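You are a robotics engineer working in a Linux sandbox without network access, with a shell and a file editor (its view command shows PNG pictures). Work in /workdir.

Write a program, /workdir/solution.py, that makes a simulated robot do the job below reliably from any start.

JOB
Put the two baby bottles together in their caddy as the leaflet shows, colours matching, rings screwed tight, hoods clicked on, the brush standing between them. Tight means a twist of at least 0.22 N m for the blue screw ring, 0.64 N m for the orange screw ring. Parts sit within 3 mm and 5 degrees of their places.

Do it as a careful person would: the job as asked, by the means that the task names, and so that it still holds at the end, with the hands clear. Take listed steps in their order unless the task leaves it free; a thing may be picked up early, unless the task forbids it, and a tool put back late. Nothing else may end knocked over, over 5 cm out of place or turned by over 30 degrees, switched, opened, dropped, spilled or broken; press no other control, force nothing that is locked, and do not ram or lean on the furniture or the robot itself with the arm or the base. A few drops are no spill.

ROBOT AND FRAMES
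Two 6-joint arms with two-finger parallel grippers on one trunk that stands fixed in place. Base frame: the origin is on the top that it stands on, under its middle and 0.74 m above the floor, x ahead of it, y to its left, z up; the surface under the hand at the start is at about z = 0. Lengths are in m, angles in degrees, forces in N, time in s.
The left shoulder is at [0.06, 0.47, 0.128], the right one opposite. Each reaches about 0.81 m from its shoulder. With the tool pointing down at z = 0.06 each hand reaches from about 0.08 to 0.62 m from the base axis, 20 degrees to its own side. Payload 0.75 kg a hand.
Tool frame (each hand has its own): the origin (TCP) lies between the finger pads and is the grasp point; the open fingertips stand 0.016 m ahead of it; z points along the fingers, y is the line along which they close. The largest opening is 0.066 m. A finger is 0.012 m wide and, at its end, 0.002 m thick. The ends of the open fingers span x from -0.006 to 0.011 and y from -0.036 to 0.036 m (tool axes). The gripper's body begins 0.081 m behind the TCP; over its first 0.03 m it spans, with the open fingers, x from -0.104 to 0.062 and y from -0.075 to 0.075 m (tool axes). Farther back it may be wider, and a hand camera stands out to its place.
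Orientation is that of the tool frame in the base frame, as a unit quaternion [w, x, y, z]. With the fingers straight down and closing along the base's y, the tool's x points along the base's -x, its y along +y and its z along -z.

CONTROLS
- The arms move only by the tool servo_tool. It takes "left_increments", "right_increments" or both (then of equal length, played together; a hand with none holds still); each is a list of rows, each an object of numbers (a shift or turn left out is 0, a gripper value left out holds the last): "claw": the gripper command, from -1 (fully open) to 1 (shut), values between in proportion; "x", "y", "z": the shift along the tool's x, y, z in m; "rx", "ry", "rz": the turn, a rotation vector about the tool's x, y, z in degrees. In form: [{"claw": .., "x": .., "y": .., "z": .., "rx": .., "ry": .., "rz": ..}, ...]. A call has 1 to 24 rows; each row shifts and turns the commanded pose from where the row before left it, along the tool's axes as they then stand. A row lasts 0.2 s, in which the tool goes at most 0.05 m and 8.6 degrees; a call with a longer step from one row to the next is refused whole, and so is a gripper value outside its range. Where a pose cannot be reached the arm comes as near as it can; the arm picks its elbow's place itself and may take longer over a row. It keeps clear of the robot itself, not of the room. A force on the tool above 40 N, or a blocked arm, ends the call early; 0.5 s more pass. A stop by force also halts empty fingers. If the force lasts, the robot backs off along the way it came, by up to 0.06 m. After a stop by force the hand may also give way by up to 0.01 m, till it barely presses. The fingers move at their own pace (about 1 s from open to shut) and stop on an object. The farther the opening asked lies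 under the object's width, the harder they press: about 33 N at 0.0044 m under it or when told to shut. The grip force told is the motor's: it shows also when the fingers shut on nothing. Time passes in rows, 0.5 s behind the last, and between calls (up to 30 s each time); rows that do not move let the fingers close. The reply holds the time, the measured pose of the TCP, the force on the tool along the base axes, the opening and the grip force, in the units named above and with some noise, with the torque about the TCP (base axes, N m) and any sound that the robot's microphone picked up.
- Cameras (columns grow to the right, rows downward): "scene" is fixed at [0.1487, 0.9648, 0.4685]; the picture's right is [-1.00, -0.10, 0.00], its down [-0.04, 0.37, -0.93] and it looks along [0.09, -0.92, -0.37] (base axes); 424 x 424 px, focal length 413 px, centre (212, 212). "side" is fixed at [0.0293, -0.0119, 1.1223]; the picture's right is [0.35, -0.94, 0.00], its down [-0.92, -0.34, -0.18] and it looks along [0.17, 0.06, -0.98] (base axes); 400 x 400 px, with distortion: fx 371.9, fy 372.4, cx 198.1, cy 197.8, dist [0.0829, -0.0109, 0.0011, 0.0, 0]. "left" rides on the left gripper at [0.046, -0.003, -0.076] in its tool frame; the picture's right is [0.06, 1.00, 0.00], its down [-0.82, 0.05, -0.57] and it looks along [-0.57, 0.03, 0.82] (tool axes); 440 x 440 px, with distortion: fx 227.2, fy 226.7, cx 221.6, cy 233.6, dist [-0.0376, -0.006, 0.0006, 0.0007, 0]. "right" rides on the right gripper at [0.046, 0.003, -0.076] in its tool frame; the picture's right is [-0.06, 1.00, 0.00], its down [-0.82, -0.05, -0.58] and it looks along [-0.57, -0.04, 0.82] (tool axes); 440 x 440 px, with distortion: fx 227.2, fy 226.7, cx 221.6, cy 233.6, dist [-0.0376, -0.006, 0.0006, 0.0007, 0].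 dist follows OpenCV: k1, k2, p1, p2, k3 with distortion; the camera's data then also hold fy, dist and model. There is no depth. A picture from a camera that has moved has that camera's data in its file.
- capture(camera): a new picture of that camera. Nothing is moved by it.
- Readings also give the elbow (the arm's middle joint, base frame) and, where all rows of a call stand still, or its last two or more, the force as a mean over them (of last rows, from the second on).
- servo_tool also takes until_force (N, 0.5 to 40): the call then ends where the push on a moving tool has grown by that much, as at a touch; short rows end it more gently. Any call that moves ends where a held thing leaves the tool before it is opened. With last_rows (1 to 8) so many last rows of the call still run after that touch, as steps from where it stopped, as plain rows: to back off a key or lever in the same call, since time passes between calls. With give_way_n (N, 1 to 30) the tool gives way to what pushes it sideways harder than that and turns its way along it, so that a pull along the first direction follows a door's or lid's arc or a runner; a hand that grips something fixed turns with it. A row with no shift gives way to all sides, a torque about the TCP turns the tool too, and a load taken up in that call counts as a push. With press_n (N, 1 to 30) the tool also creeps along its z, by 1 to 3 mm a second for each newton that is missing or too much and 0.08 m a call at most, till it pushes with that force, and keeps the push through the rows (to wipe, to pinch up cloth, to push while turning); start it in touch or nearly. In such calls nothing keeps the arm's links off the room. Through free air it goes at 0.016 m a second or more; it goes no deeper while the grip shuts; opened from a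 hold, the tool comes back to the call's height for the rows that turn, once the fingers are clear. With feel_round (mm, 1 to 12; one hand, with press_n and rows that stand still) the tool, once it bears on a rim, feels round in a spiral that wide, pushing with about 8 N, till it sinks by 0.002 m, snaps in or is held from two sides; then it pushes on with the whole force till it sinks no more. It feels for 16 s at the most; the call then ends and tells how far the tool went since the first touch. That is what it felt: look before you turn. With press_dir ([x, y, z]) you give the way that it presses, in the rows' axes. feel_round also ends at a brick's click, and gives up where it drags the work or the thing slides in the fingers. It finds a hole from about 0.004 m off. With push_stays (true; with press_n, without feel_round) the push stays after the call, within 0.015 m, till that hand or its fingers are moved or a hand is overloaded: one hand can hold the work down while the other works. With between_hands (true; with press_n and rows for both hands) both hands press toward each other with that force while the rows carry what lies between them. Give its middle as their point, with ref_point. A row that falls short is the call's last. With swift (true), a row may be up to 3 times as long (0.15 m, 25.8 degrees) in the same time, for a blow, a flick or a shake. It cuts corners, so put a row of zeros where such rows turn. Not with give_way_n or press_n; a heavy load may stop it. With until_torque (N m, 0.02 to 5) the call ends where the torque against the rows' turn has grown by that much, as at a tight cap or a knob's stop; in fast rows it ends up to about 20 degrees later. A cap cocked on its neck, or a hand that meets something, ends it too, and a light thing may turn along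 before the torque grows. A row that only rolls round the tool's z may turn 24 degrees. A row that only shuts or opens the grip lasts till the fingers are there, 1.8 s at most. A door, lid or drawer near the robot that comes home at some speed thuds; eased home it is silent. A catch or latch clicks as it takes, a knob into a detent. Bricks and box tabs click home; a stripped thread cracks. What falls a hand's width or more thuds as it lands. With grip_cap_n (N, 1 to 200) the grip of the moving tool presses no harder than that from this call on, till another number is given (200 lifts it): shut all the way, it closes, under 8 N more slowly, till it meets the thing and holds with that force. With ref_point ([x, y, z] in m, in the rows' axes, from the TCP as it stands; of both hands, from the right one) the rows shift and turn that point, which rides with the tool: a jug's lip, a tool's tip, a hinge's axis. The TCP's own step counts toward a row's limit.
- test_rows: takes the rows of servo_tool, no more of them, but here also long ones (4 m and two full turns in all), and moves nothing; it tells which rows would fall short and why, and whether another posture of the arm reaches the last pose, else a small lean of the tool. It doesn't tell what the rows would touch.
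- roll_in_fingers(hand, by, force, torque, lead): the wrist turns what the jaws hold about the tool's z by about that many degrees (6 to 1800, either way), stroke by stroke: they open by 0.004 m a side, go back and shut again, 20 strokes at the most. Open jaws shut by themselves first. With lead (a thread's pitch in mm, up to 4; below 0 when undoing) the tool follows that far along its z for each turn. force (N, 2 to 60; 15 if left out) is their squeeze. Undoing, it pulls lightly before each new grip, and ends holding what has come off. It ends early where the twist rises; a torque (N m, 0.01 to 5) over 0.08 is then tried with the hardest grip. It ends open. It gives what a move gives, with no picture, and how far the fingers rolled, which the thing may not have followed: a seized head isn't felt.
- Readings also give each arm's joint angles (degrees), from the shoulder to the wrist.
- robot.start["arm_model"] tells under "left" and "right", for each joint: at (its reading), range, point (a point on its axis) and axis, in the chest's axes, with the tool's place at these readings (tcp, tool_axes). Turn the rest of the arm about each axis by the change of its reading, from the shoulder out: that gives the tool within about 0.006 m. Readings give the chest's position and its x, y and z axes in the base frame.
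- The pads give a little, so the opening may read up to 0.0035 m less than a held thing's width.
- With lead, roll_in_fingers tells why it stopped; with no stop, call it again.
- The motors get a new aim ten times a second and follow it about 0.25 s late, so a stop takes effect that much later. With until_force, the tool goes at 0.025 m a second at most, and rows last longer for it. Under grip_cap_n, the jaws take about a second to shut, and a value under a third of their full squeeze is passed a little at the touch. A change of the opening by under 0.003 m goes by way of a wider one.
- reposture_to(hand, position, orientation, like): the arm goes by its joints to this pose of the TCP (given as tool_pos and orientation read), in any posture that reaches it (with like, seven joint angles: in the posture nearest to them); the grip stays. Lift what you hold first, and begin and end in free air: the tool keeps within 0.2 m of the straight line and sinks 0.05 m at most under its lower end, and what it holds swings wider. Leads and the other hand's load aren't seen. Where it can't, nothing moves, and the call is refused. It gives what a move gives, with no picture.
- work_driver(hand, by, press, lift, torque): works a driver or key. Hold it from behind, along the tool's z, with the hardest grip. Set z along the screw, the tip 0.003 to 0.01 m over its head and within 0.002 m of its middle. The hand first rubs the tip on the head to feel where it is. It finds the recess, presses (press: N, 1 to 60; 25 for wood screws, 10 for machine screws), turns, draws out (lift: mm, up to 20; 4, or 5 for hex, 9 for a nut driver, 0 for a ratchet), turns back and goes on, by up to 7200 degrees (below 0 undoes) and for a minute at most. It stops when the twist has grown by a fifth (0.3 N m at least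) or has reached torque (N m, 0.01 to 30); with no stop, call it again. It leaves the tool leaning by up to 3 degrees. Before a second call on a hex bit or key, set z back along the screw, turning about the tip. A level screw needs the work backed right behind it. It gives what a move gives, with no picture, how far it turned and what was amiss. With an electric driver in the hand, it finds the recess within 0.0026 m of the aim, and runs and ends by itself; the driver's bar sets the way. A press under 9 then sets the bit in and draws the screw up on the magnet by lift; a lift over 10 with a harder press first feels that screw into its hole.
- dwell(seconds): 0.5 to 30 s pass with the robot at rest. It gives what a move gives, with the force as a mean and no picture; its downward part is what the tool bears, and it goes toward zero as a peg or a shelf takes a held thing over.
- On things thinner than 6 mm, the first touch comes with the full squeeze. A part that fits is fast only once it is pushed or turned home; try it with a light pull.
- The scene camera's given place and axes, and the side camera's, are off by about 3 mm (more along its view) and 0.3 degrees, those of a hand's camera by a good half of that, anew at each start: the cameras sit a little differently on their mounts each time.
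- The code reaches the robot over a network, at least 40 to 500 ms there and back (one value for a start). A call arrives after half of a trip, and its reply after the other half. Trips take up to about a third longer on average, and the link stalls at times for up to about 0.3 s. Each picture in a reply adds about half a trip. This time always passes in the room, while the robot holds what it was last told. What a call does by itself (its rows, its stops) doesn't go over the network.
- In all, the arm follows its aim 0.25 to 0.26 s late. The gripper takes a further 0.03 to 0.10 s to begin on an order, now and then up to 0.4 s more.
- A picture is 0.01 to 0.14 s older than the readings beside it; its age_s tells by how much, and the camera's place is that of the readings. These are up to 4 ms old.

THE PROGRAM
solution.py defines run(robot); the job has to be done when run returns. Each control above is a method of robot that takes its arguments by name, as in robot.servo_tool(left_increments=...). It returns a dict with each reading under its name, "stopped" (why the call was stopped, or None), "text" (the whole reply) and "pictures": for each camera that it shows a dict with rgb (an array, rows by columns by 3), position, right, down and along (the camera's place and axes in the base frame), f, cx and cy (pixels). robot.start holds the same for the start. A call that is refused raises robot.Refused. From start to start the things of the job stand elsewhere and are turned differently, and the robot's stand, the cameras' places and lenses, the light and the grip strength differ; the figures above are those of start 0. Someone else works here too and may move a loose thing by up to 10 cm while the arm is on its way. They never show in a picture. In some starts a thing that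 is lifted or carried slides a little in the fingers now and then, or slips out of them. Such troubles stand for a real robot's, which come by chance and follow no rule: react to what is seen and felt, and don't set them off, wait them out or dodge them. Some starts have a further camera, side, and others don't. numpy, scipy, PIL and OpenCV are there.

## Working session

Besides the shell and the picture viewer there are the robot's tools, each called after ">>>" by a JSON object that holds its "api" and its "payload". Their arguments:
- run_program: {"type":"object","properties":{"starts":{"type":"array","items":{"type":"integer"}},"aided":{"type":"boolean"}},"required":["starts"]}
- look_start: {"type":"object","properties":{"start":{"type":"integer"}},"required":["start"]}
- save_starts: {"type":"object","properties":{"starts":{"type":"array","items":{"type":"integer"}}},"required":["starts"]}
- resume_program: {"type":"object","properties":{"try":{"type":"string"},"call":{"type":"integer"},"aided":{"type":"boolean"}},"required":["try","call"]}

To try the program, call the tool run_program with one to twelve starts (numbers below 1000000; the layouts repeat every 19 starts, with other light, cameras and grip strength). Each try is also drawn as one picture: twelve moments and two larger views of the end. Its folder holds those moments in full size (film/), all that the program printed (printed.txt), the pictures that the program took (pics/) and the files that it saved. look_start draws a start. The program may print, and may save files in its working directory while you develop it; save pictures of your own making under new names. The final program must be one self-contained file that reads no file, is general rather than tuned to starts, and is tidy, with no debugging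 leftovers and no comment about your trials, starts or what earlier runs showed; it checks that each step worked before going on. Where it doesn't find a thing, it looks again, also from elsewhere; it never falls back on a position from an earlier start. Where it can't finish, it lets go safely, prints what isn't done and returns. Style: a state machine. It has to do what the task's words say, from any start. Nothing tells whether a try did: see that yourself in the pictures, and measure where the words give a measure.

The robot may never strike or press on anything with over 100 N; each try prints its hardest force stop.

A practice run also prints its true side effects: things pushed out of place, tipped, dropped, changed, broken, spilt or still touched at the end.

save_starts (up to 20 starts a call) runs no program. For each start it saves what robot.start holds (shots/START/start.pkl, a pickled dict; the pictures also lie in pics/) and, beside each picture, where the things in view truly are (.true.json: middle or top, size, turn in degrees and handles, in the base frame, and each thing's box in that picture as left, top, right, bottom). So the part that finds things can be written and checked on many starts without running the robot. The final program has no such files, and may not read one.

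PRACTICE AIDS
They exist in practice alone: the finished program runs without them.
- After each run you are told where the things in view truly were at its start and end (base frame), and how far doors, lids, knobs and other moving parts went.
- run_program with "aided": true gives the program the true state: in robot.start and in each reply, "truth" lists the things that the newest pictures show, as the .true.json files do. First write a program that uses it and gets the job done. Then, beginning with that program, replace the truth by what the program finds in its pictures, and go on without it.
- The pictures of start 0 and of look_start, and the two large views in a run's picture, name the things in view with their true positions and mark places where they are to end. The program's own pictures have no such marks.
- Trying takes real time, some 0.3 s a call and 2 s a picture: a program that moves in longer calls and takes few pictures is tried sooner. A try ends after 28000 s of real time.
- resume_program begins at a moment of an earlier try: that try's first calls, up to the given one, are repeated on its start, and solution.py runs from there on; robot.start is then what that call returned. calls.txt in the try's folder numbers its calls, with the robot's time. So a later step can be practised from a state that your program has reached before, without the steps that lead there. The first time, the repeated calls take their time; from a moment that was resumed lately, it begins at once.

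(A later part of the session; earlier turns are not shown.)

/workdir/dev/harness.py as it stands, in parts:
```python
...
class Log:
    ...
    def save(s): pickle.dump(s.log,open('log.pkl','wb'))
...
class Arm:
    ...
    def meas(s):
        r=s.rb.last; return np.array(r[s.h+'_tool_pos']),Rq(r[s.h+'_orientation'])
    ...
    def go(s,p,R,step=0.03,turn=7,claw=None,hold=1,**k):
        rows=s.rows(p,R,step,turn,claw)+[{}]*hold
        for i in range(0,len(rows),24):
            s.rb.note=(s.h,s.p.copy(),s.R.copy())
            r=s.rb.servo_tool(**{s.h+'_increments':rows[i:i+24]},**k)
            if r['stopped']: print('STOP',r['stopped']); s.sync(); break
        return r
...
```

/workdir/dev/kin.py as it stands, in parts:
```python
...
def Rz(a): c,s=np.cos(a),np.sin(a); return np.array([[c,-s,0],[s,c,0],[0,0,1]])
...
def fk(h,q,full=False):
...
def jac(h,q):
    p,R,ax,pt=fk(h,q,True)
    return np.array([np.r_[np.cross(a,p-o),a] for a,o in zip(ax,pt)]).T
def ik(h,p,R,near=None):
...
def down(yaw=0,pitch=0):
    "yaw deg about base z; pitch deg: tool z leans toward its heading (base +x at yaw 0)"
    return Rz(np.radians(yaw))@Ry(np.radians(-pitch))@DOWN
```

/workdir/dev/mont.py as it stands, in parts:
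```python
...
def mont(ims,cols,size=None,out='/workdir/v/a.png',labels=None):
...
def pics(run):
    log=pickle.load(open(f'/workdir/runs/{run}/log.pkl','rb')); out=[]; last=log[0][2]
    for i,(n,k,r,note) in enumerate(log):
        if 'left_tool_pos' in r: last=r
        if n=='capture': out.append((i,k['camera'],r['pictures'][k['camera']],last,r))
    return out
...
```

View /workdir/v/a.png

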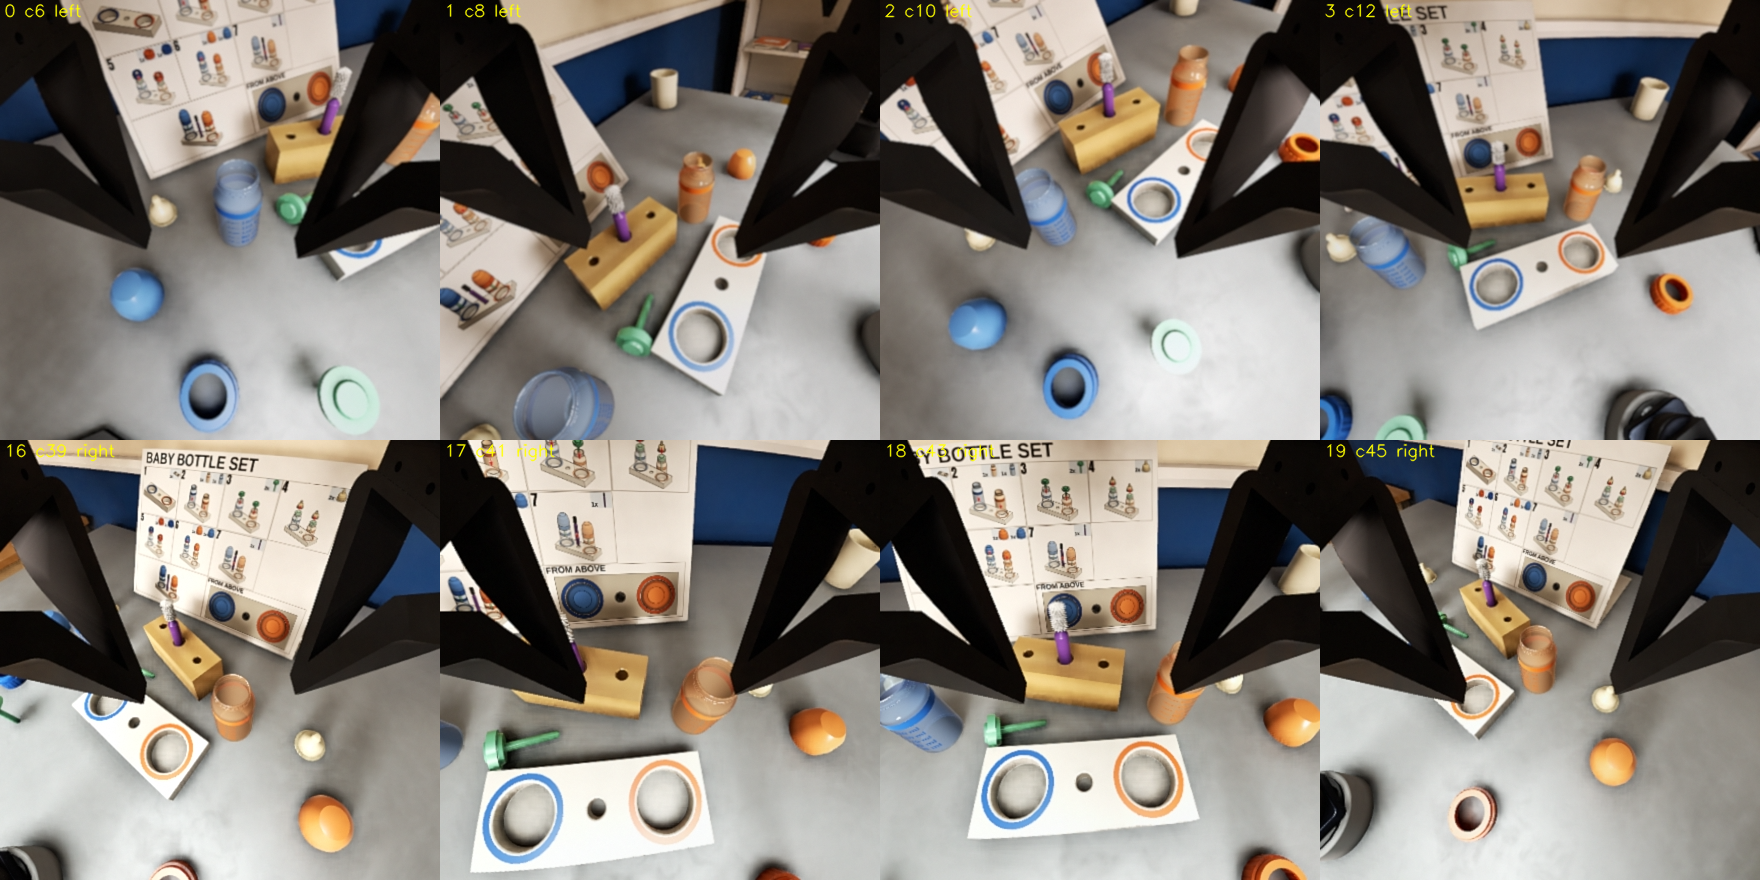

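```bash
cd /workdir/dev; cat > vis.py <<'E'
import numpy as np, cv2
from kin import *
class Cam:
    def __init__(s,pic,R=None,t=None):
        s.pic=pic; s.fx=pic['f']; s.fy=pic.get('fy',pic['f']); s.cx=pic['cx']; s.cy=pic['cy']
        s.dist=np.array(pic.get('dist',np.zeros(5)),float)
        if R is None:
            U,_,V=np.linalg.svd(np.array([pic['right'],pic['down'],pic['along']],float).T); R=U@V; t=np.array(pic['position'],float)
        s.R=R; s.t=t
    def proj(s,P):
        c=(np.asarray(P)-s.t)@s.R; z=np.maximum(c[...,2],1e-3); x=c[...,0]/z; y=c[...,1]/z
        k1,k2,p1,p2,k3=s.dist; r2=np.minimum(x*x+y*y,3.0); f=1+r2*(k1+r2*(k2+r2*k3))
        return np.stack([s.fx*(x*f+2*p1*x*y+p2*(r2+2*x*x))+s.cx, s.fy*(y*f+p1*(r2+2*y*y)+2*p2*x*y)+s.cy],-1)
    def ray(s,uv):
        K=np.array([[s.fx,0,s.cx],[0,s.fy,s.cy],[0,0,1]])
        n=cv2.undistortPointsIter(np.asarray(uv,float).reshape(-1,1,2),K,s.dist,None,None,(3,30,1e-9)).reshape(-1,2)
        d=np.c_[n,np.ones(len(n))]@s.R.T
        return d/np.linalg.norm(d,axis=1,keepdims=True)
def sample(im,uv):
    uv=np.asarray(uv,np.float32); sh=uv.shape[:-1]; m=uv.reshape(sh[0],-1,2)
    return cv2.remap(im,m,None,cv2.INTER_CUBIC,borderMode=cv2.BORDER_REPLICATE).reshape(*sh,-1)
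E
cat > t2.py <<'E'
from vis import *; from mont import *
P=pics('004_start0')
ims=[]
for i in [1,3,17,18]:
    _,h,pic,last,r=P[i]; c=Cam(pic); im=cv2.resize(pic['rgb'],None,fx=2,fy=2,interpolation=cv2.INTER_CUBIC)
    t=[t for t in r['truth'] if 'caddy' in t['name']][0]
    Rc=Rz(np.radians(t['yaw'])); C=np.array(t['centre'])
    pts=[[sx*.11,sy*.042,.015] for sx,sy in[(1,1),(1,-1),(-1,-1),(-1,1)]]
    cv2.polylines(im,[((c.proj(np.array(pts)@Rc.T+C)+.5)*2).astype(np.int32)],True,(255,0,255))
    a=np.linspace(0,6.29,50)
    for sx in(1,-1): cv2.polylines(im,[((c.proj(np.c_[sx*.065+.037*np.cos(a),.037*np.sin(a),a*0+.015]@Rc.T+C)+.5)*2).astype(np.int32)],True,(255,0,255))
    ims.append(im[::-1,::-1])
mont(ims,2)
E
python3 t2.py
```

```text
(no output)
```

View /workdir/v/a.png

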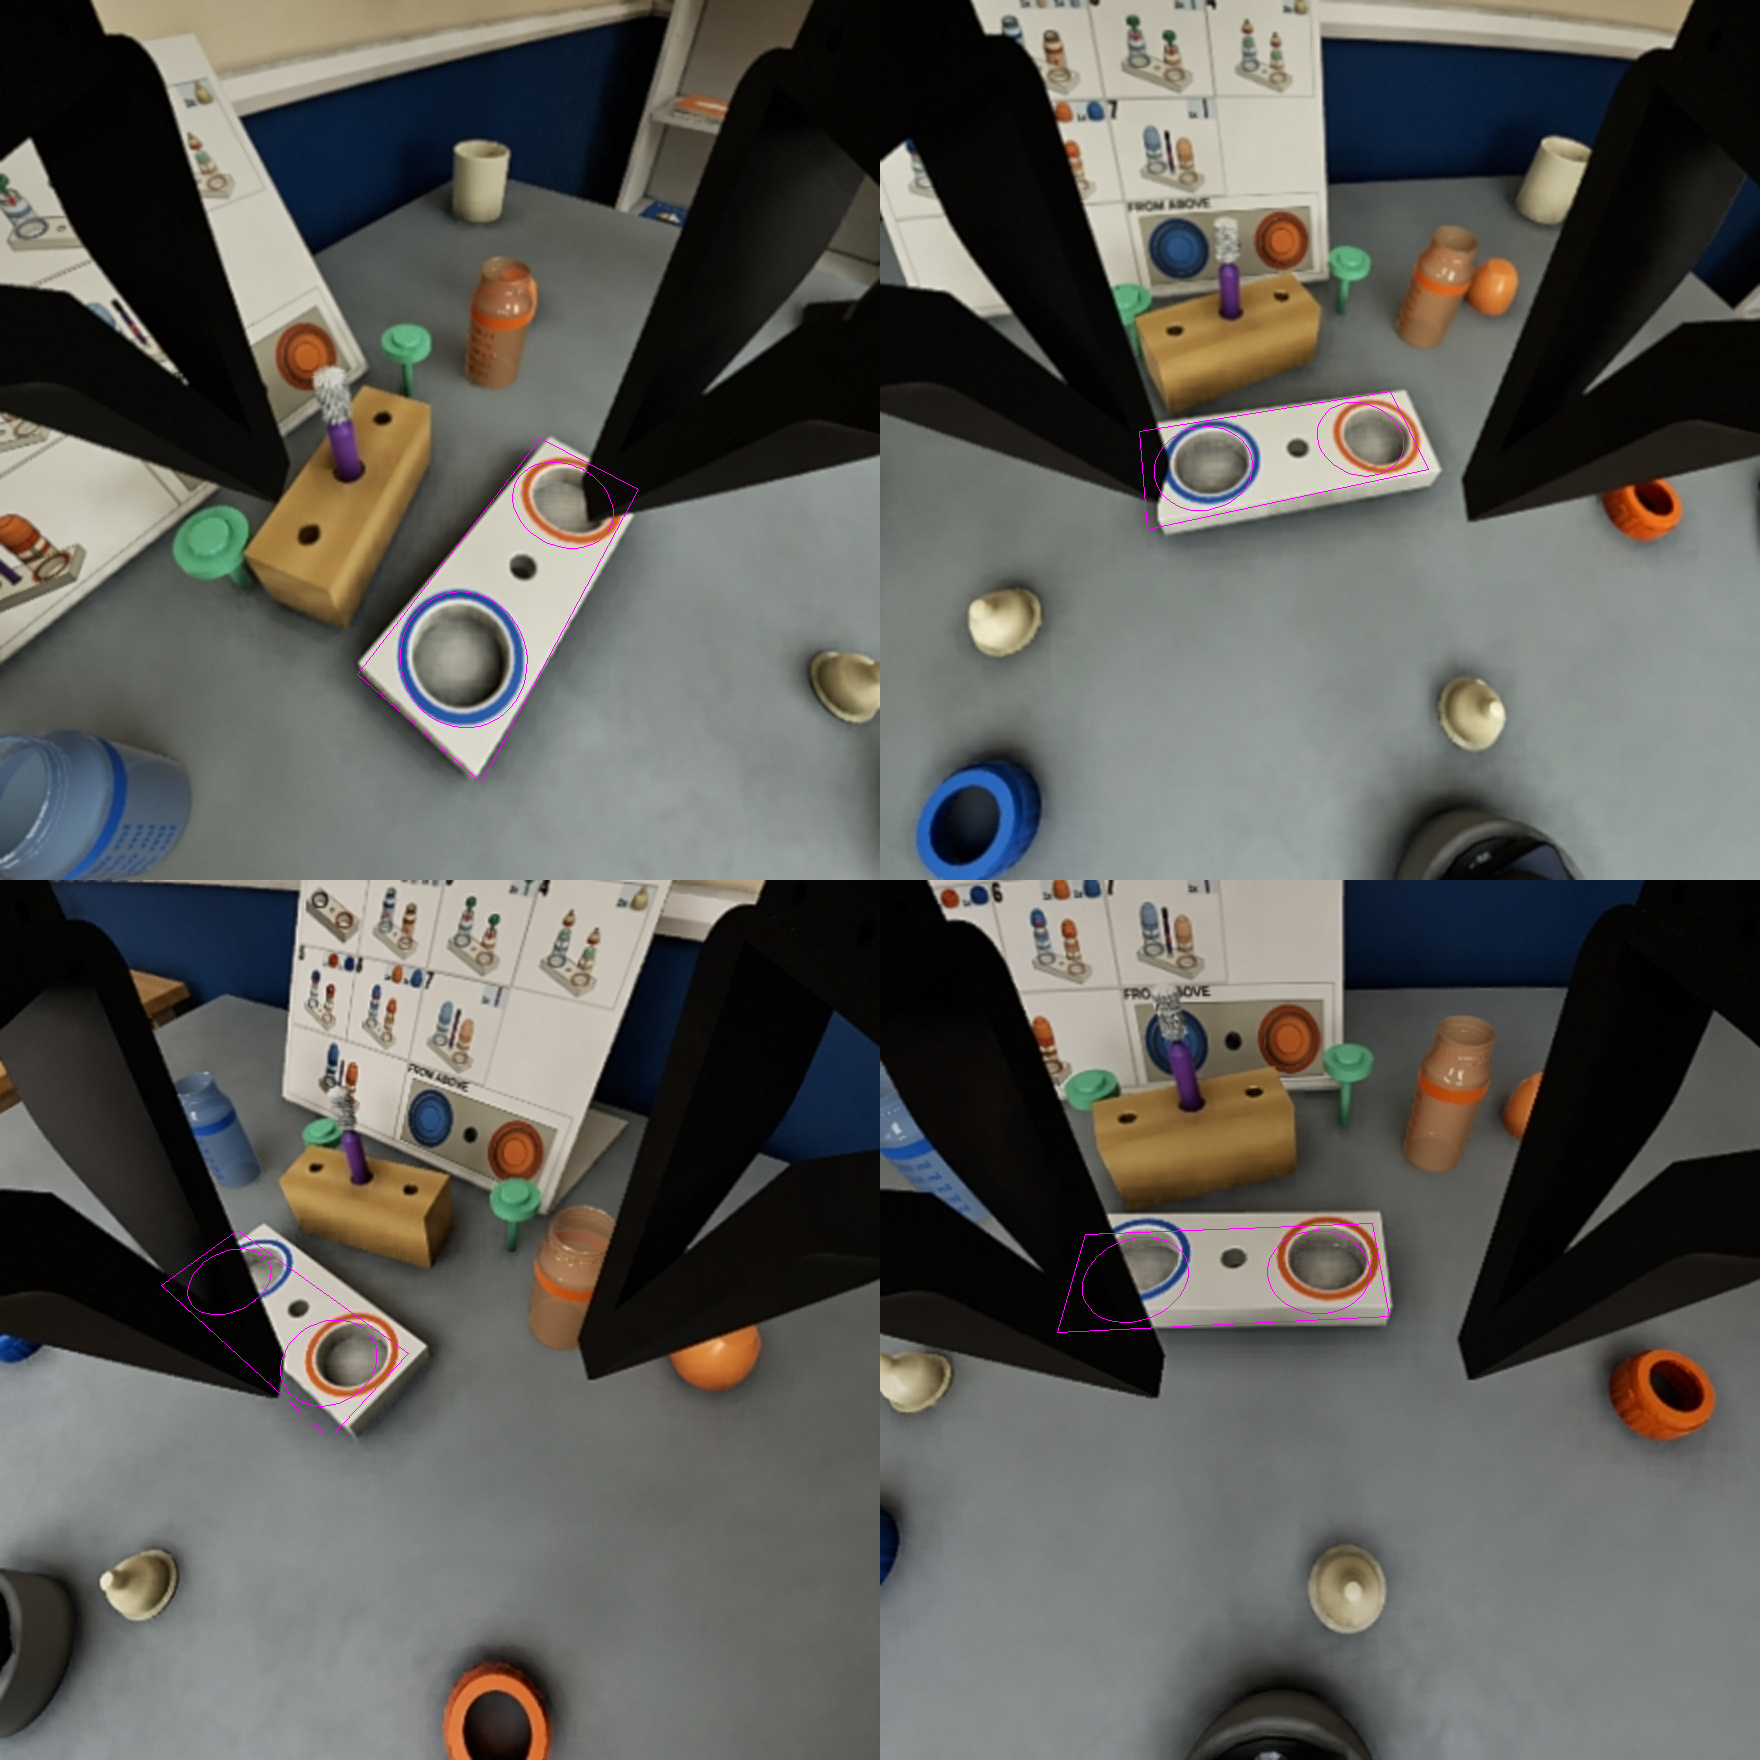

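```bash
cd /workdir/dev; cat > t3.py <<'E'
from vis import *; from mont import *
from scipy.optimize import least_squares
import sys
def circle(c,r,n):
    a=np.arange(n)*2*np.pi/n; u=np.c_[np.cos(a),np.sin(a),0*a]
    return np.array(c)+r*u,u
def model(g):
    s,ro,ri,rh,hl,hw=g
    P=[];N=[];K=[]
    for sx in(1,-1):
        p,u=circle([sx*s,0,.03],ro,60); P.append(p);N.append(u);K+=[0]*60
        p,u=circle([sx*s,0,.03],ri,60); P.append(p);N.append(-u);K+=[1]*60
    p,u=circle([0,0,.03],rh,16); P.append(p);N.append(u);K+=[2]*16
    for sy in(1,-1):
        x=np.linspace(-.105,.105,50); P.append(np.c_[x,0*x+sy*hw,0*x+.03]); N.append(np.tile([0,-sy,0],(50,1)));K+=[3]*50
        y=np.linspace(-.038,.038,20); P.append(np.c_[0*y+sy*hl,y,0*y+.03]); N.append(np.tile([-sy,0,0],(20,1)));K+=[3]*20
    return np.vstack(P),np.vstack(N).astype(float),np.array(K)   # N points to the white
def normals(c,P,N):
    uv=c.proj(P); T=np.cross([0,0,1],N); t=c.proj(P+T*1e-4)-uv; t/=np.linalg.norm(t,axis=1,keepdims=True)
    n=np.c_[-t[:,1],t[:,0]]; sg=np.sign(((c.proj(P+N*1e-4)-uv)*n).sum(1)); return uv,n*sg[:,None]
def find(im,mask,uv,n,L):
    s=np.arange(-L,L+.01,.25); pr=sample(im,uv[:,None]+s[None,:,None]*n[:,None])[...,0]
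    g=pr[:,4:]-pr[:,:-4]; s=s[2:-2]; k=np.argmax(g*np.exp(-.5*(s/(1.5*L))**2),1); ok=(k>0)&(k<len(s)-1); k=np.clip(k,1,len(s)-2); i=np.arange(len(k))
    a,b,c=g[i,k-1],g[i,k],g[i,k+1]; d=s[k]+.25*np.clip(.5*(a-c)/(a-2*b+c-1e-9),-1,1)
    e=uv+d[:,None]*n; ok&=(b>10)&(e>3).all(1)&(e<436).all(1); ij=np.clip(e.astype(int),0,439); ok&=~mask[ij[:,1],ij[:,0]]
    return e,ok
def fitimg(pic,mask,Rc,C,g):
    c0=Cam(pic); P,N,K=model(g); P=P@Rc.T+C; N=N@Rc.T
    im=pic['rgb'].min(2).astype(np.float32); gx=cv2.Sobel(cv2.GaussianBlur(im,(0,0),1.2),5,1,0)/8; gy=cv2.Sobel(cv2.GaussianBlur(im,(0,0),1.2),5,0,1)/8; gx[mask]=0; gy[mask]=0
    best=(-1,)
    for roll in(-4,-2,0,2,4):
        c=Cam(pic,c0.R@Rz(np.radians(roll)),c0.t); uv,n=normals(c,P[::2],N[::2]); d=np.stack(np.meshgrid(np.arange(-30,31),np.arange(-30,31)),-1).reshape(-1,2)
        q=np.round(uv[None]+d[:,None]).astype(int); ins=((q>=0)&(q<440)).all(-1); q=np.clip(q,0,439)
        sc=(np.clip(gx[q[...,1],q[...,0]]*n[:,0]+gy[q[...,1],q[...,0]]*n[:,1],-10,10)*ins).mean(1); k=sc.argmax()
        if sc[k]>best[0]: best=(sc[k],uv,d[k])
    mk=lambda x:Cam(pic,rv(x[:3])@c0.R,c0.t+x[3:])
    x=least_squares(lambda x:np.r_[(mk(x).proj(P[::2])-best[1]-best[2]).ravel(),x[:3]/.05*5,x[3:]/.01*5],np.zeros(6)).x
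    for L in(4,3,2,1.5,1.5):
        uv,n=normals(mk(x),P,N); e,ok=find(im,mask,uv,n,L)
        if ok.sum()<40: return None
        res=least_squares(lambda x:np.r_[((mk(x).proj(P[ok])-e[ok])*n[ok]).sum(1),x[:3]/.05*.3,x[3:]/.02*.3],x,loss='cauchy',f_scale=L/6); x=res.x
    return dict(x=x,e=e,n=n,ok=ok,res=res.fun[:-6],K=K,c0=c0,pic=pic)
if __name__=='__main__':
  g=np.array([.068,.0375,.032,.009,.11,.042]); ALL={}
  for it in range(2):
    obs=[]
    for run in['004_start0','004_start1','004_start7']:
        PP=pics(run)
        for h in['left','right']:
            Q=[p for p in PP if p[1]==h]; mask=cv2.dilate((np.median([p[2]['rgb'].max(2) for p in Q],0)<45).astype(np.uint8),np.ones((7,7)))>0
            for p in Q:
                t=[t for t in p[4]['truth'] if 'caddy' in t['name']]
                if not t: continue
                t=t[0]; Rc=Rz(np.radians(t['yaw'])); C=np.array(t['centre'])*[1,1,0]
                o=fitimg(p[2],mask,Rc,C,g)
                if o: o.update(run=run,h=h,Rc=Rc,C=C,last=p[3],i=p[0]); obs.append(o)
    good=[o for o in obs if o['ok'].sum()>300 and np.median(np.abs(o['res']))<.35][:30]
    def f(v):
        gg=np.r_[v[:5],v[5]]; gg[4]=.11; P,N,K=model(gg); out=[]
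        for i,o in enumerate(good):
            x=v[6+6*i:12+6*i]; c=Cam(o['pic'],rv(x[:3])@o['c0'].R,o['c0'].t+x[3:]); ok=o['ok']
            out.append(((c.proj(P[ok]@o['Rc'].T+o['C'])-o['e'][ok])*o['n'][ok]).sum(1))
        return np.concatenate(out)
    v=least_squares(f,np.r_[g,np.concatenate([o['x'] for o in good])],loss='cauchy',f_scale=.3,x_scale=.01,max_nfev=15).x; g=v[:6]; print(len(good),np.round(g*1000,2))
  for o in obs:
    if o['ok'].sum()>250: print(o['run'],o['h'],o['i'],o['ok'].sum(),'med %.2f'%np.median(np.abs(o['res'])),'rot',np.round(np.degrees(o['x'][:3]),1),'t',np.round(o['x'][3:]*1000,1))
  pickle.dump((g,obs),open('/tmp/obs.pkl','wb'))
E
time python3 t3.py
```

```text
30 [  67.93   36.6    31.39    8.67 -273.5    42.19]
30 [ 83.18  44.76  38.44  10.58 768.24  51.7 ]
004_start0 left 8 316 med 0.09 rot [ 0.7 -0.2  2.5] t [-5.8 -2.1 -0.6]
004_start0 left 10 274 med 0.09 rot [0.9 0.1 2.4] t [-0.4 -2.3 -0.5]
004_start0 left 12 337 med 0.11 rot [1.  0.5 2.5] t [ 0.6 -3.6 -1. ]
004_start0 left 14 356 med 0.10 rot [1.  0.2 2.4] t [-2.3 -1.5  0.6]
004_start0 left 16 352 med 0.11 rot [0.3 0.4 2.3] t [ 1.3 -0.7 -2.5]
004_start0 left 18 313 med 0.11 rot [0.9 0.5 2.5] t [-0.1 -3.1 -1. ]
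004_start0 left 20 346 med 0.10 rot [0.9 0.3 2.4] t [-0.6 -3.4 -1.7]
004_start0 left 24 347 med 0.12 rot [0.4 0.4 2.4] t [ 4.1 -2.1 -1.2]
004_start0 left 28 343 med 0.09 rot [1.  0.1 2.4] t [-4.6 -2.4  0.3]
004_start0 left 30 269 med 0.09 rot [0.4 0.5 2.5] t [-3.3 -1.8  0.1]
004_start0 left 32 293 med 0.13 rot [ 1.1 -0.9  2.6] t [-5.7 -3.4 -2.6]
004_start0 right 39 346 med 0.19 rot [0.3 0.8 2.8] t [-4.3 -5.8  0.6]
004_start0 right 43 284 med 0.14 rot [0.2 1.9 2.3] t [-0.  -4.2  1.4]
004_start0 right 45 305 med 0.10 rot [1.1 1.9 2.6] t [ 3.9 -3.5  0.5]
004_start0 right 47 274 med 0.12 rot [1.3 1.6 2.2] t [ 0.6 -3.9  2.3]
004_start0 right 49 315 med 0.10 rot [1.4 2.3 2.2] t [ 4.2 -3.7  1.6]
004_start0 right 51 269 med 0.15 rot [1.1 2.8 2.7] t [ 6.2 -5.   1.3]
004_start0 right 53 353 med 0.11 rot [0.1 2.9 2.1] t [ 3.4 -4.5  3.3]
004_start0 right 57 295 med 0.08 rot [0.8 1.8 2.6] t [ 1.1 -5.1 -0.8]
004_start0 right 59 268 med 0.15 rot [-0.1  1.7  1.7] t [ 0.8 -3.9  1.5]
004_start0 right 61 356 med 0.14 rot [1.3 2.1 2.5] t [ 2.1 -4.1  2.1]
004_start0 right 63 286 med 0.11 rot [1.  2.1 1.9] t [ 1.  -4.4  2. ]
004_start0 right 65 279 med 0.11 rot [-0.4  1.9  2.4] t [ 0.  -5.6  0.3]
004_start0 right 67 259 med 0.13 rot [1.2 1.1 2.4] t [ 0.6 -4.6  1.5]
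004_start0 right 69 351 med 0.10 rot [0.5 2.2 2.5] t [ 2.9 -5.1 -0.1]
004_start1 left 8 309 med 0.14 rot [-0.1  0.6  1.4] t [-2.1  0.1  0.9]
004_start1 left 10 267 med 0.16 rot [0.3 0.8 1.6] t [2.6 0.  0.8]
004_start1 left 12 345 med 0.17 rot [0.3 1.2 1.3] t [3.4 1.1 1. ]
004_start1 left 14 359 med 0.14 rot [0.2 0.2 1.4] t [-1.7 -0.7  0.9]
004_start1 left 16 335 med 0.16 rot [0.2 1.1 1.4] t [ 2.4  1.6 -0.2]
004_start1 left 18 308 med 0.18 rot [0.4 1.2 1.3] t [ 3.1 -1.   2. ]
004_start1 left 24 349 med 0.14 rot [0.1 0.7 1.4] t [-1.7  0.3  0.9]
004_start1 left 26 275 med 0.14 rot [-0.5  0.9  1.6] t [-1.2 -0.1 -1.9]
004_start1 left 32 263 med 0.14 rot [-0.3  0.8  1.5] t [ 1.4  0.  -1.6]
004_start1 left 34 349 med 0.16 rot [0.6 1.1 1.6] t [ 3.3 -0.2  1.7]
004_start1 right 39 261 med 0.13 rot [ 3.1  2.  -2.4] t [-4.5 -0.   4.2]
004_start1 right 41 317 med 0.10 rot [ 3.3  2.  -2.1] t [-7.3  0.8  2.9]
004_start1 right 43 261 med 0.10 rot [ 2.9  2.6 -1.7] t [-1.7 -0.9  3.1]
004_start1 right 45 358 med 0.12 rot [ 2.3  3.  -1.9] t [-4.7 -0.7  3.7]
004_start1 right 49 264 med 0.10 rot [ 2.9  2.6 -1.1] t [-6.9  1.2  3.8]
004_start1 right 51 271 med 0.13 rot [ 2.7  2.7 -2.4] t [-6.3  0.1  3.8]
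004_start1 right 53 356 med 0.10 rot [ 2.9  2.2 -2. ] t [-4.2 -0.3  3.7]
004_start1 right 55 318 med 0.11 rot [ 2.7  2.1 -1.1] t [-4.7 -1.1  5.3]
004_start1 right 57 259 med 0.11 rot [ 3.2  2.1 -2.2] t [-6.8  0.8  1.1]
004_start1 right 59 309 med 0.10 rot [ 2.1  3.  -1.3] t [-3.9 -3.1  5.3]
004_start1 right 61 288 med 0.10 rot [ 3.4  1.9 -1.8] t [-5.3  0.   4.9]
004_start1 right 63 353 med 0.10 rot [ 2.4  3.4 -1.4] t [-6.6  1.6  4.2]
004_start1 right 65 344 med 0.10 rot [ 1.9  3.1 -1.3] t [-0.7 -0.9  6.8]
004_start1 right 67 359 med 0.12 rot [ 2.4  2.8 -2.2] t [-4.7  0.7  4.8]
004_start1 right 69 301 med 0.13 rot [ 1.8  3.1 -1.9] t [-2.2  0.   5.9]
004_start7 left 8 313 med 0.13 rot [ 2.  -2.8 -0.4] t [0.6 1.1 1.6]
004_start7 left 12 323 med 0.14 rot [ 1.5 -2.9 -0.1] t [ 1.  -0.7 -1. ]
004_start7 left 14 344 med 0.15 rot [ 2.2 -2.  -0.4] t [1.6 1.3 0. ]
004_start7 left 16 319 med 0.10 rot [ 1.6 -3.2 -0.1] t [-3.2 -1.1 -1.8]
004_start7 left 18 323 med 0.14 rot [ 1.3 -3.  -0.6] t [3.2 0.5 0.2]
004_start7 left 20 321 med 0.12 rot [ 1.8 -2.7  0.1] t [ 0.1 -0.4 -0.4]
004_start7 left 24 321 med 0.15 rot [ 1.  -2.6  0.5] t [-0.7 -1.6  0.8]
004_start7 left 26 323 med 0.13 rot [ 1.  -2.8  0.4] t [-2.5 -0.9 -0.1]
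004_start7 left 30 322 med 0.12 rot [ 2.2 -2.5 -0.4] t [1.6 1.  0.8]
004_start7 left 32 259 med 0.13 rot [ 2.2 -2.2 -0.3] t [1.4 2.2 0.8]
004_start7 left 34 327 med 0.13 rot [ 1.8 -3.3 -0.2] t [-2.9 -0.2  0.4]
004_start7 right 39 280 med 0.09 rot [-1.4 -0.1 -1.8] t [1.2 2.9 4.5]
004_start7 right 41 350 med 0.20 rot [-1.4  2.1 -1.9] t [14.8  2.6  1.2]
004_start7 right 43 346 med 0.20 rot [-0.7 -1.6 -2. ] t [-3.2  1.3  1. ]
004_start7 right 53 356 med 0.11 rot [-1.1 -0.4 -1.5] t [0.6 0.6 2.4]
004_start7 right 57 287 med 0.09 rot [-0.8 -1.3 -1.9] t [-0.   2.4  1.9]
004_start7 right 65 294 med 0.13 rot [-1.5 -0.7 -1.7] t [0.5 2.4 3.6]
004_start7 right 67 300 med 0.11 rot [-0.9 -0.5 -2.2] t [-1.1  3.6  3.5]
real	2m59.634s
user	2m48.329s
sys	0m7.159s
```

```bash
cd /workdir/dev; cat > t4.py <<'E'
from t3 import *
import os
g=np.array([.068,.0365,.0315,.0086,.11,.042]); obs=[]
for run in sys.argv[1:]:
    PP=pics(run)
    for h in['left','right']:
        Q=[p for p in PP if p[1]==h]; mask=cv2.dilate((np.median([p[2]['rgb'].max(2) for p in Q],0)<45).astype(np.uint8),np.ones((7,7)))>0
        for p in Q:
            t=[t for t in p[4]['truth'] if 'caddy' in t['name']]
            if not t: continue
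            t=t[0]; Rc=Rz(np.radians(t['yaw'])); C=np.array(t['centre'])*[1,1,0]
            o=fitimg(p[2],mask,Rc,C,g)
            if o: o.update(run=run,h=h,Rc=Rc,C=C,last=p[3],i=p[0]); obs.append(o)
pickle.dump((g,obs),open('/tmp/obs.pkl','wb'))
E
cat > t5.py <<'E'
from t3 import *
np.set_printoptions(suppress=True,linewidth=200,precision=2)
g,obs=pickle.load(open('/tmp/obs.pkl','rb')); P,N,K=model(g)
def qof(o):
    # joints from the camera's place (4 decimals)
    r=o['last'];h=o['h']; return ik(h,np.array(r[h+'_tool_pos']),Rq(r[h+'_orientation']))
for run in sorted({o['run'] for o in obs}):
  for h in['left','right']:
    O=[o for o in obs if o['run']==run and o['h']==h and o['ok'].sum()>200 and np.median(np.abs(o['res']))<.25]
    for o in O:
        o['q']=qof(o); p,R=fk(h,o['q']); o['rel']=(R.T@o['c0'].R,R.T@(o['c0'].t-p)); o['tr']=(p,R)
    Rm=Rot.from_matrix([o['rel'][0] for o in O]).mean().as_matrix(); tm=np.mean([o['rel'][1] for o in O],0)
    print(run,h,len(O),'mount',tm*1000,'sd',np.std([o['rel'][1] for o in O],0)*1000)
    for o in O:
        p,R=o['c0'].t-o['c0'].R@Rm.T@tm,o['c0'].R@Rm.T; o['q']=ik(h,p,R)
    def res(v,use):
        out=[]
        for o in O:
            q=o['q']; dq=np.zeros(6)
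            if 'j' in use: dq=dq+v[6:12]
            if 'g' in use:
                p,R,ax,pt=fk(h,q,True); cm=[(pt[1]+pt[2])/2,(pt[2]+pt[3])/2,pt[3]+R[:,2]*.08]; m=[.8,.9,1.0]
                tq=np.array([0]+[sum(np.cross(cm[k]-pt[j],[0,0,-9.8*m[k]])@ax[j] for k in range(min(j-1,2),3)) for j in range(1,6)])
                dq=dq+v[15:21]*tq
            p,R=fk(h,q+dq); c=Cam(o['pic'],R@rv(v[:3])@Rm,p+R@(rv(v[:3])@tm+v[3:6])); ok=o['ok']
            W=P[ok]@(Rz(v[14])@o['Rc']).T+o['C']+[v[12],v[13],0]
            out.append(((c.proj(W)-o['e'][ok])*o['n'][ok]).sum(1))
        return out
    for use in['t','tj','tjg']:
        pri=np.r_[[.1]*3,[.01]*3,[.03]*6,.0005,.0005,.006,[.005]*6]
        s=least_squares(lambda v:np.r_[np.concatenate(res(v,use)),v/pri],np.zeros(21),loss='soft_l1',x_scale=pri); v=s.x
        print('  ',use,'rot',np.degrees(v[:3]),'t',v[3:6]*1000,'dq',np.degrees(v[6:12]),'comp',np.degrees(v[15:21]),'rms',np.array([1.48*np.median(np.abs(r)) for r in res(v,use)]).round(1))
    print('   elbow', [tuple(np.round(Rz(-o['q'][0])@(np.array(o['last'][h+'_elbow'])-fk(h,o['q'],True)[3][2])*1000,1).tolist()) for o in O[:6]])
E
export OMP_NUM_THREADS=1 OPENBLAS_NUM_THREADS=1; time python3 t4.py 004_start0 004_start1 004_start7; time python3 t5.py
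```

```text
004_start0 left 12 mount [ 45.89  -3.19 -75.98] sd [0.19 0.32 0.21]
   t rot [-0.28  0.38 -2.39] t [-2.97 -1.18  1.31] dq [-0. -0.  0. -0.  0. -0.] comp [0. 0. 0. 0. 0. 0.] rms [0.4 0.3 0.5 0.7 0.4 0.7 0.4 0.3 0.3 0.4 0.3 0.4]
   tj rot [-0.21 -0.   -2.11] t [-0.06 -1.03  0.16] dq [ 0.31  0.33 -0.22 -0.22  0.7  -0.18] comp [0. 0. 0. 0. 0. 0.] rms [0.2 0.2 0.2 0.2 0.2 0.2 0.2 0.2 0.2 0.2 0.2 0.3]
   tjg rot [-0.23  0.04 -2.09] t [-0.23 -1.05 -0.51] dq [ 0.32  0.3  -0.39 -0.24  0.63 -0.18] comp [ 0.    0.01  0.05 -0.2  -0.15  0.  ] rms [0.2 0.2 0.2 0.2 0.2 0.2 0.2 0.2 0.2 0.2 0.2 0.2]
   elbow [(1.5, -0.3, 2.6), (-1.3, -0.2, -0.5), (0.7, 0.8, -0.9), (2.6, -1.9, -0.5), (-0.6, 0.2, 1.3), (-0.4, 0.7, 0.2)]
004_start0 right 15 mount [ 46.24   2.1  -75.89] sd [0.36 0.2  0.25]
   t rot [-2.22  1.22 -2.11] t [ -8.9  -10.46   1.12] dq [ 0.  0. -0. -0. -0. -0.] comp [0. 0. 0. 0. 0. 0.] rms [1.  1.9 0.8 1.3 1.9 2.8 1.2 2.7 1.4 2.4 1.5 0.6 2.5 1.9 0.8]
   tj rot [-0.18 -0.14 -2.55] t [ 0.33 -0.54  1.8 ] dq [-0.73 -0.18 -0.16  2.13  0.57 -0.21] comp [0. 0. 0. 0. 0. 0.] rms [0.4 0.2 0.2 0.2 0.3 0.2 0.3 0.3 0.2 0.3 0.2 0.2 0.2 0.3 0.2]
   tjg rot [-0.17 -0.14 -2.58] t [ 0.33 -0.62  1.69] dq [-0.74 -0.23 -0.48  2.14  0.57 -0.21] comp [ 0.    0.    0.08  0.04 -0.17  0.  ] rms [0.4 0.1 0.2 0.2 0.2 0.2 0.2 0.3 0.2 0.3 0.3 0.2 0.2 0.3 0.2]
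   elbow [(3.3, -0.1, 0.1), (-2.2, -1.3, 0.8), (-0.3, -2.0, 1.2), (-1.3, -0.8, -2.5), (2.5, -1.4, -2.4), (2.2, 0.6, 0.2)]
004_start1 left 12 mount [ 45.82  -2.38 -76.13] sd [0.25 0.32 0.19]
   t rot [ 0.67  0.55 -1.88] t [-5.05  3.76 -0.69] dq [ 0. -0. -0. -0.  0.  0.] comp [0. 0. 0. 0. 0. 0.] rms [0.5 0.5 0.5 0.9 1.1 0.5 0.4 0.4 0.5 0.3 0.5 0.9]
   tj rot [ 0.1  -0.07 -1.69] t [-0.91  0.1  -1.54] dq [ 0.32  0.16  0.01 -0.76  0.44 -0.15] comp [0. 0. 0. 0. 0. 0.] rms [0.3 0.3 0.2 0.2 0.2 0.3 0.2 0.2 0.3 0.3 0.2 0.3]
   tjg rot [ 0.06  0.   -1.69] t [-1.09 -0.16 -2.06] dq [ 0.34 -0.13  0.88 -0.77  0.24 -0.15] comp [ 0.    0.02 -0.14  0.09 -0.01  0.  ] rms [0.3 0.2 0.2 0.2 0.3 0.3 0.2 0.3 0.3 0.3 0.2 0.3]
   elbow [(0.4, 2.6, 0.0), (-1.6, -0.5, -0.6), (-0.4, 0.3, 3.8), (0.6, 0.6, 0.3), (-0.6, 0.3, -0.7), (-1.1, -1.0, 2.3)]
004_start1 right 15 mount [ 45.69   2.59 -75.8 ] sd [0.19 0.29 0.29]
   t rot [-4.58  0.08  0.64] t [ -9.36 -30.69   1.42] dq [ 0.  0.  0.  0. -0.  0.] comp [0. 0. 0. 0. 0. 0.] rms [6.3 5.6 2.8 5.9 0.8 1.7 2.8 0.9 2.3 2.3 6.5 1.9 1.9 2.  2.2]
   tj rot [-0.24 -0.23  0.4 ] t [-1.11 -0.86 -1.53] dq [-0.57 -0.2  -0.24  3.43 -0.54  0.04] comp [0. 0. 0. 0. 0. 0.] rms [0.3 0.2 0.2 0.2 0.2 0.2 0.2 0.2 0.2 0.2 0.2 0.2 0.2 0.2 0.2]
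   tjg rot [-0.16 -0.1   0.35] t [-1.42 -0.73 -1.74] dq [-0.64 -0.63  0.6   3.43 -0.74  0.03] comp [ 0.    0.02 -0.11  0.06  0.02  0.  ] rms [0.3 0.2 0.2 0.2 0.2 0.2 0.2 0.2 0.2 0.2 0.2 0.2 0.2 0.2 0.2]
   elbow [(-1.7, -1.0, 0.1), (-0.5, 3.3, -2.4), (-0.1, -0.3, 2.1), (-1.6, -1.9, 1.6), (-0.9, -1.9, -0.3), (2.0, 0.6, 0.6)]
004_start7 left 14 mount [ 45.97  -2.71 -76.02] sd [0.21 0.37 0.14]
   t rot [-2.71  1.47  0.57] t [ -1.1  -14.49  -6.09] dq [-0. -0.  0.  0. -0.  0.] comp [0. 0. 0. 0. 0. 0.] rms [1.  1.2 2.2 2.9 2.7 3.4 1.  1.1 1.3 2.3 2.  2.9 0.7 3.6]
   tj rot [-0.06 -0.13  0.14] t [ 1.72  2.01 -1.29] dq [-0.83  0.2  -0.25  3.18  0.69  0.01] comp [0. 0. 0. 0. 0. 0.] rms [0.3 0.2 0.3 0.3 0.2 0.2 0.2 0.2 0.2 0.2 0.2 0.2 0.2 0.3]
   tjg rot [-0.08 -0.1   0.14] t [ 1.6   1.89 -0.95] dq [-0.82  0.09 -0.47  3.17  0.7   0.01] comp [ 0.    0.01  0.06  0.1  -0.02  0.  ] rms [0.3 0.2 0.3 0.3 0.2 0.2 0.2 0.2 0.2 0.2 0.2 0.2 0.2 0.3]
   elbow [(2.0, -0.6, -2.1), (-1.3, -0.5, -1.2), (0.5, 2.7, -3.2), (1.8, -0.0, -1.7), (2.5, 1.0, 3.3), (1.3, 1.3, 0.8)]
004_start7 right 12 mount [ 45.98   2.52 -75.91] sd [0.15 0.37 0.16]
   t rot [1.02 0.73 1.97] t [-3.65  4.39 -3.59] dq [ 0. -0.  0.  0. -0. -0.] comp [0. 0. 0. 0. 0. 0.] rms [0.4 1.4 0.5 1.6 0.4 0.7 0.9 0.3 2.6 1.1 0.5 0.7]
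   tj rot [-0.14 -0.09  2.17] t [-0.98  0.25 -1.39] dq [ 0.21  0.03 -0.26 -1.01  1.04  0.18] comp [0. 0. 0. 0. 0. 0.] rms [0.2 0.4 0.3 0.2 0.2 0.3 0.2 0.3 0.2 0.2 0.3 0.3]
   tjg rot [-0.14 -0.13  2.12] t [-0.76  0.15 -1.7 ] dq [ 0.17  0.18 -0.5  -0.98  1.1   0.18] comp [ 0.   -0.01  0.04  0.06 -0.2   0.  ] rms [0.2 0.4 0.4 0.2 0.2 0.3 0.3 0.3 0.2 0.2 0.3 0.3]
   elbow [(-0.9, 0.6, 0.3), (-2.8, 1.7, 0.8), (0.8, -1.5, 1.1), (0.6, -0.2, -3.0), (-1.6, 0.6, 1.5), (0.2, -0.2, 0.1)]
real	0m50.096s
user	0m44.807s
sys	0m4.714s

real	0m35.081s
user	0m34.809s
sys	0m0.240s
```

```bash
cd /workdir; cat > solution.py <<'E'
import sys; sys.path.insert(0,'/workdir/dev')
from harness import *
def run(robot):
    rb=Log(robot); sys.stdout=open('out.txt','w')
    try: main(rb)
    finally: rb.save(); sys.stdout.flush()
def main(rb):
    A={h:Arm(rb,h) for h in ['left','right']}
    for h in A:
        a=A[h]; a.go([a.p[0],a.p[1],max(a.p[2],0.24)],a.R)
    for h,sg in (('right',-1),('left',1)):
        a=A[h]
        for p in ([0.25,0.06*sg,0.2],[0.22,0.26*sg,0.15]):
            a.go(p[:2]+[0.22],down(-40*sg)); a.go(p,down(-40*sg)); q0=ik(h,a.p,a.R)
            seq=list(np.arange(0,1.6,.3))+list(np.arange(1.35,-1.6,-.15))+list(np.arange(-1.35,1,.15))
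            for d in seq:
                q=q0+np.radians(d)*np.array([1,1,-1,1,1,1]); r=a.go(*fk(h,q),hold=0)
                qm=ik(h,*a.meas())
                print('S',h,p[1],*np.round(np.degrees(np.r_[q-q0,qm-q0]),3),*np.round(jac(h,qm).T@np.r_[r[h+'_ft_force'],r[h+'_ft_torque']],2))
        a.go([0.22,0.36*sg,0.26],down())
E
```

```text
(no output)
```

>>> {"api": "run_program", "payload": {"starts": [0,5]}}

```text
start 0: the program ran to its end; ended at 164 s after 180 calls; force stops 0; side effects: none; picture: runs/005_start0/film.png
truly, at the start (base frame, m): bottle caddy middle [0.302, 0.014, 0.015], turned -94.0 degrees; blue feeding bottle middle [0.402, 0.244, 0.059], turned -108.0 degrees; green vent tube middle [0.456, 0.125, 0.038], turned 84.0 degrees; bottle teat middle [0.234, 0.235, 0.022], turned -96.0 degrees; orange feeding bottle middle [0.428, -0.167, 0.059], turned 155.0 degrees; green vent tube middle [0.476, -0.089, 0.038], turned -93.0 degrees; bottle teat middle [0.092, -0.043, 0.022], turned -161.0 degrees; teat brush middle [0.423, 0.041, 0.082], turned -76.0 degrees; blue screw ring middle [0.127, 0.245, 0.014], turned 82.0 degrees; blue bottle hood middle [0.341, 0.386, 0.025], turned -40.0 degrees; orange screw ring middle [0.179, -0.265, 0.014], turned -74.0 degrees; orange bottle hood middle [0.465, -0.278, 0.025], turned 5.0 degrees; drip stand middle [0.423, 0.041, 0.035], turned -76.0 degrees; leaflet middle [0.632, 0.112, 0.133], turned -92.0 degrees
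truly, at the end (base frame, m): bottle caddy middle [0.302, 0.014, 0.015], turned -94.0 degrees; blue feeding bottle middle [0.402, 0.244, 0.059], turned -108.0 degrees; green vent tube middle [0.456, 0.125, 0.038], turned 84.0 degrees; bottle teat middle [0.234, 0.235, 0.022], turned -96.0 degrees; orange feeding bottle middle [0.428, -0.167, 0.059], turned 155.0 degrees; green vent tube middle [0.476, -0.089, 0.038], turned -93.0 degrees; bottle teat middle [0.092, -0.043, 0.022], turned -161.0 degrees; teat brush middle [0.423, 0.041, 0.082], turned -76.0 degrees; blue screw ring middle [0.127, 0.245, 0.014], turned 82.0 degrees; blue bottle hood middle [0.341, 0.386, 0.025], turned -40.0 degrees; orange screw ring middle [0.179, -0.265, 0.014], turned -74.0 degrees; orange bottle hood middle [0.465, -0.278, 0.025], turned 5.0 degrees; drip stand middle [0.423, 0.041, 0.035], turned -76.0 degrees

start 5: the program ran to its end; ended at 165 s after 180 calls; force stops 0; side effects: none; picture: runs/005_start5/film.png
truly, at the start (base frame, m): bottle caddy middle [0.217, -0.097, 0.015], turned -93.0 degrees; blue feeding bottle middle [0.338, 0.093, 0.059], turned -110.0 degrees; green vent tube middle [0.255, 0.065, 0.038], turned 74.0 degrees; bottle teat middle [0.247, 0.197, 0.022], turned -96.0 degrees; orange feeding bottle middle [0.4, -0.301, 0.059], turned -61.0 degrees; green vent tube middle [0.328, 0.005, 0.038], turned -89.0 degrees; bottle teat middle [0.032, -0.229, 0.022], turned -122.0 degrees; teat brush middle [0.382, -0.162, 0.082], turned -77.0 degrees; blue screw ring middle [0.152, 0.206, 0.014], turned 95.0 degrees; blue bottle hood middle [0.385, 0.202, 0.025], turned 163.0 degrees; orange screw ring middle [0.181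, -0.335, 0.014], turned 61.0 degrees; orange bottle hood middle [0.299, -0.333, 0.025], turned -41.0 degrees; drip stand middle [0.382, -0.162, 0.035], turned -77.0 degrees; leaflet middle [0.544, -0.026, 0.133], turned -90.0 degrees
truly, at the end (base frame, m): bottle caddy middle [0.217, -0.097, 0.015], turned -93.0 degrees; blue feeding bottle middle [0.338, 0.093, 0.059], turned -110.0 degrees; green vent tube middle [0.255, 0.065, 0.038], turned 74.0 degrees; bottle teat middle [0.247, 0.197, 0.022], turned -96.0 degrees; orange feeding bottle middle [0.4, -0.301, 0.059], turned -61.0 degrees; green vent tube middle [0.328, 0.005, 0.038], turned -89.0 degrees; bottle teat middle [0.032, -0.229, 0.022], turned -122.0 degrees; teat brush middle [0.382, -0.162, 0.082], turned -77.0 degrees; blue screw ring middle [0.152, 0.206, 0.014], turned 95.0 degrees; blue bottle hood middle [0.385, 0.202, 0.025], turned 163.0 degrees; orange screw ring middle [0.181, -0.335, 0.014], turned 61.0 degrees; orange bottle hood middle [0.299, -0.333, 0.025], turned -41.0 degrees; drip stand middle [0.382, -0.162, 0.035], turned -77.0 degrees
```

```bash
cd /workdir; cat > dev/plot.py <<'E'
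import numpy as np,cv2
COL=[(255,0,0),(0,160,0),(0,0,255),(200,0,200),(0,170,170),(200,140,0),(0,0,0),(120,120,120)]
def plot(series,w=400,h=300,title='',xl=None,yl=None,dots=True):
    im=np.full((h,w,3),255,np.uint8)
    X=np.concatenate([np.asarray(s[0],float) for s in series]);Y=np.concatenate([np.asarray(s[1],float) for s in series])
    xl=xl or (X.min(),X.max()+1e-9); yl=yl or (Y.min(),Y.max()+1e-9)
    fx=lambda x:(40+(np.asarray(x)-xl[0])/(xl[1]-xl[0])*(w-50)); fy=lambda y:(h-20-(np.asarray(y)-yl[0])/(yl[1]-yl[0])*(h-40))
    for t in np.linspace(0,1,5):
        x=xl[0]+t*(xl[1]-xl[0]);y=yl[0]+t*(yl[1]-yl[0])
        cv2.line(im,(int(fx(x)),20),(int(fx(x)),h-20),(220,)*3);cv2.line(im,(40,int(fy(y))),(w-10,int(fy(y))),(220,)*3)
        cv2.putText(im,'%.3g'%x,(int(fx(x))-12,h-5),0,.35,(0,0,0));cv2.putText(im,'%.3g'%y,(1,int(fy(y))+3),0,.35,(0,0,0))
    for i,s in enumerate(series):
        P=np.c_[fx(s[0]),fy(s[1])].astype(np.int32); cv2.polylines(im,[P],False,COL[i%8],1,cv2.LINE_AA)
        if dots:
            for p in P: cv2.circle(im,tuple(p.tolist()),1,COL[i%8],-1)
    cv2.putText(im,title,(45,14),0,.45,(0,0,0)); return im
E
cd dev; python3 - <<'E'
from plot import *; from mont import mont
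import glob
ims=[]
D=[]
for f in sorted(glob.glob('/workdir/runs/005_*/out.txt')):
    L=[l.split() for l in open(f) if l.startswith('S ')]
    for key in sorted({(l[1],l[2]) for l in L}):
        D.append(np.array([l[3:] for l in L if (l[1],l[2])==key],float)); print(f,key)
for j in range(6): ims.append(plot([(d[:,j],d[:,j]-d[:,6+j]) for d in D],500,380,title=f'j{j} cmd-meas vs cmd'))
for j in range(3): ims.append(plot([(d[:,j]-d[:,6+j],d[:,12+j]) for d in D],500,380,title=f'j{j} torque vs err'))
mont(ims,3)
E
```

```text
/workdir/runs/005_start0/out.txt ('left', '0.06')
/workdir/runs/005_start0/out.txt ('left', '0.26')
/workdir/runs/005_start0/out.txt ('right', '-0.06')
/workdir/runs/005_start0/out.txt ('right', '-0.26')
/workdir/runs/005_start5/out.txt ('left', '0.06')
/workdir/runs/005_start5/out.txt ('left', '0.26')
/workdir/runs/005_start5/out.txt ('right', '-0.06')
/workdir/runs/005_start5/out.txt ('right', '-0.26')
```

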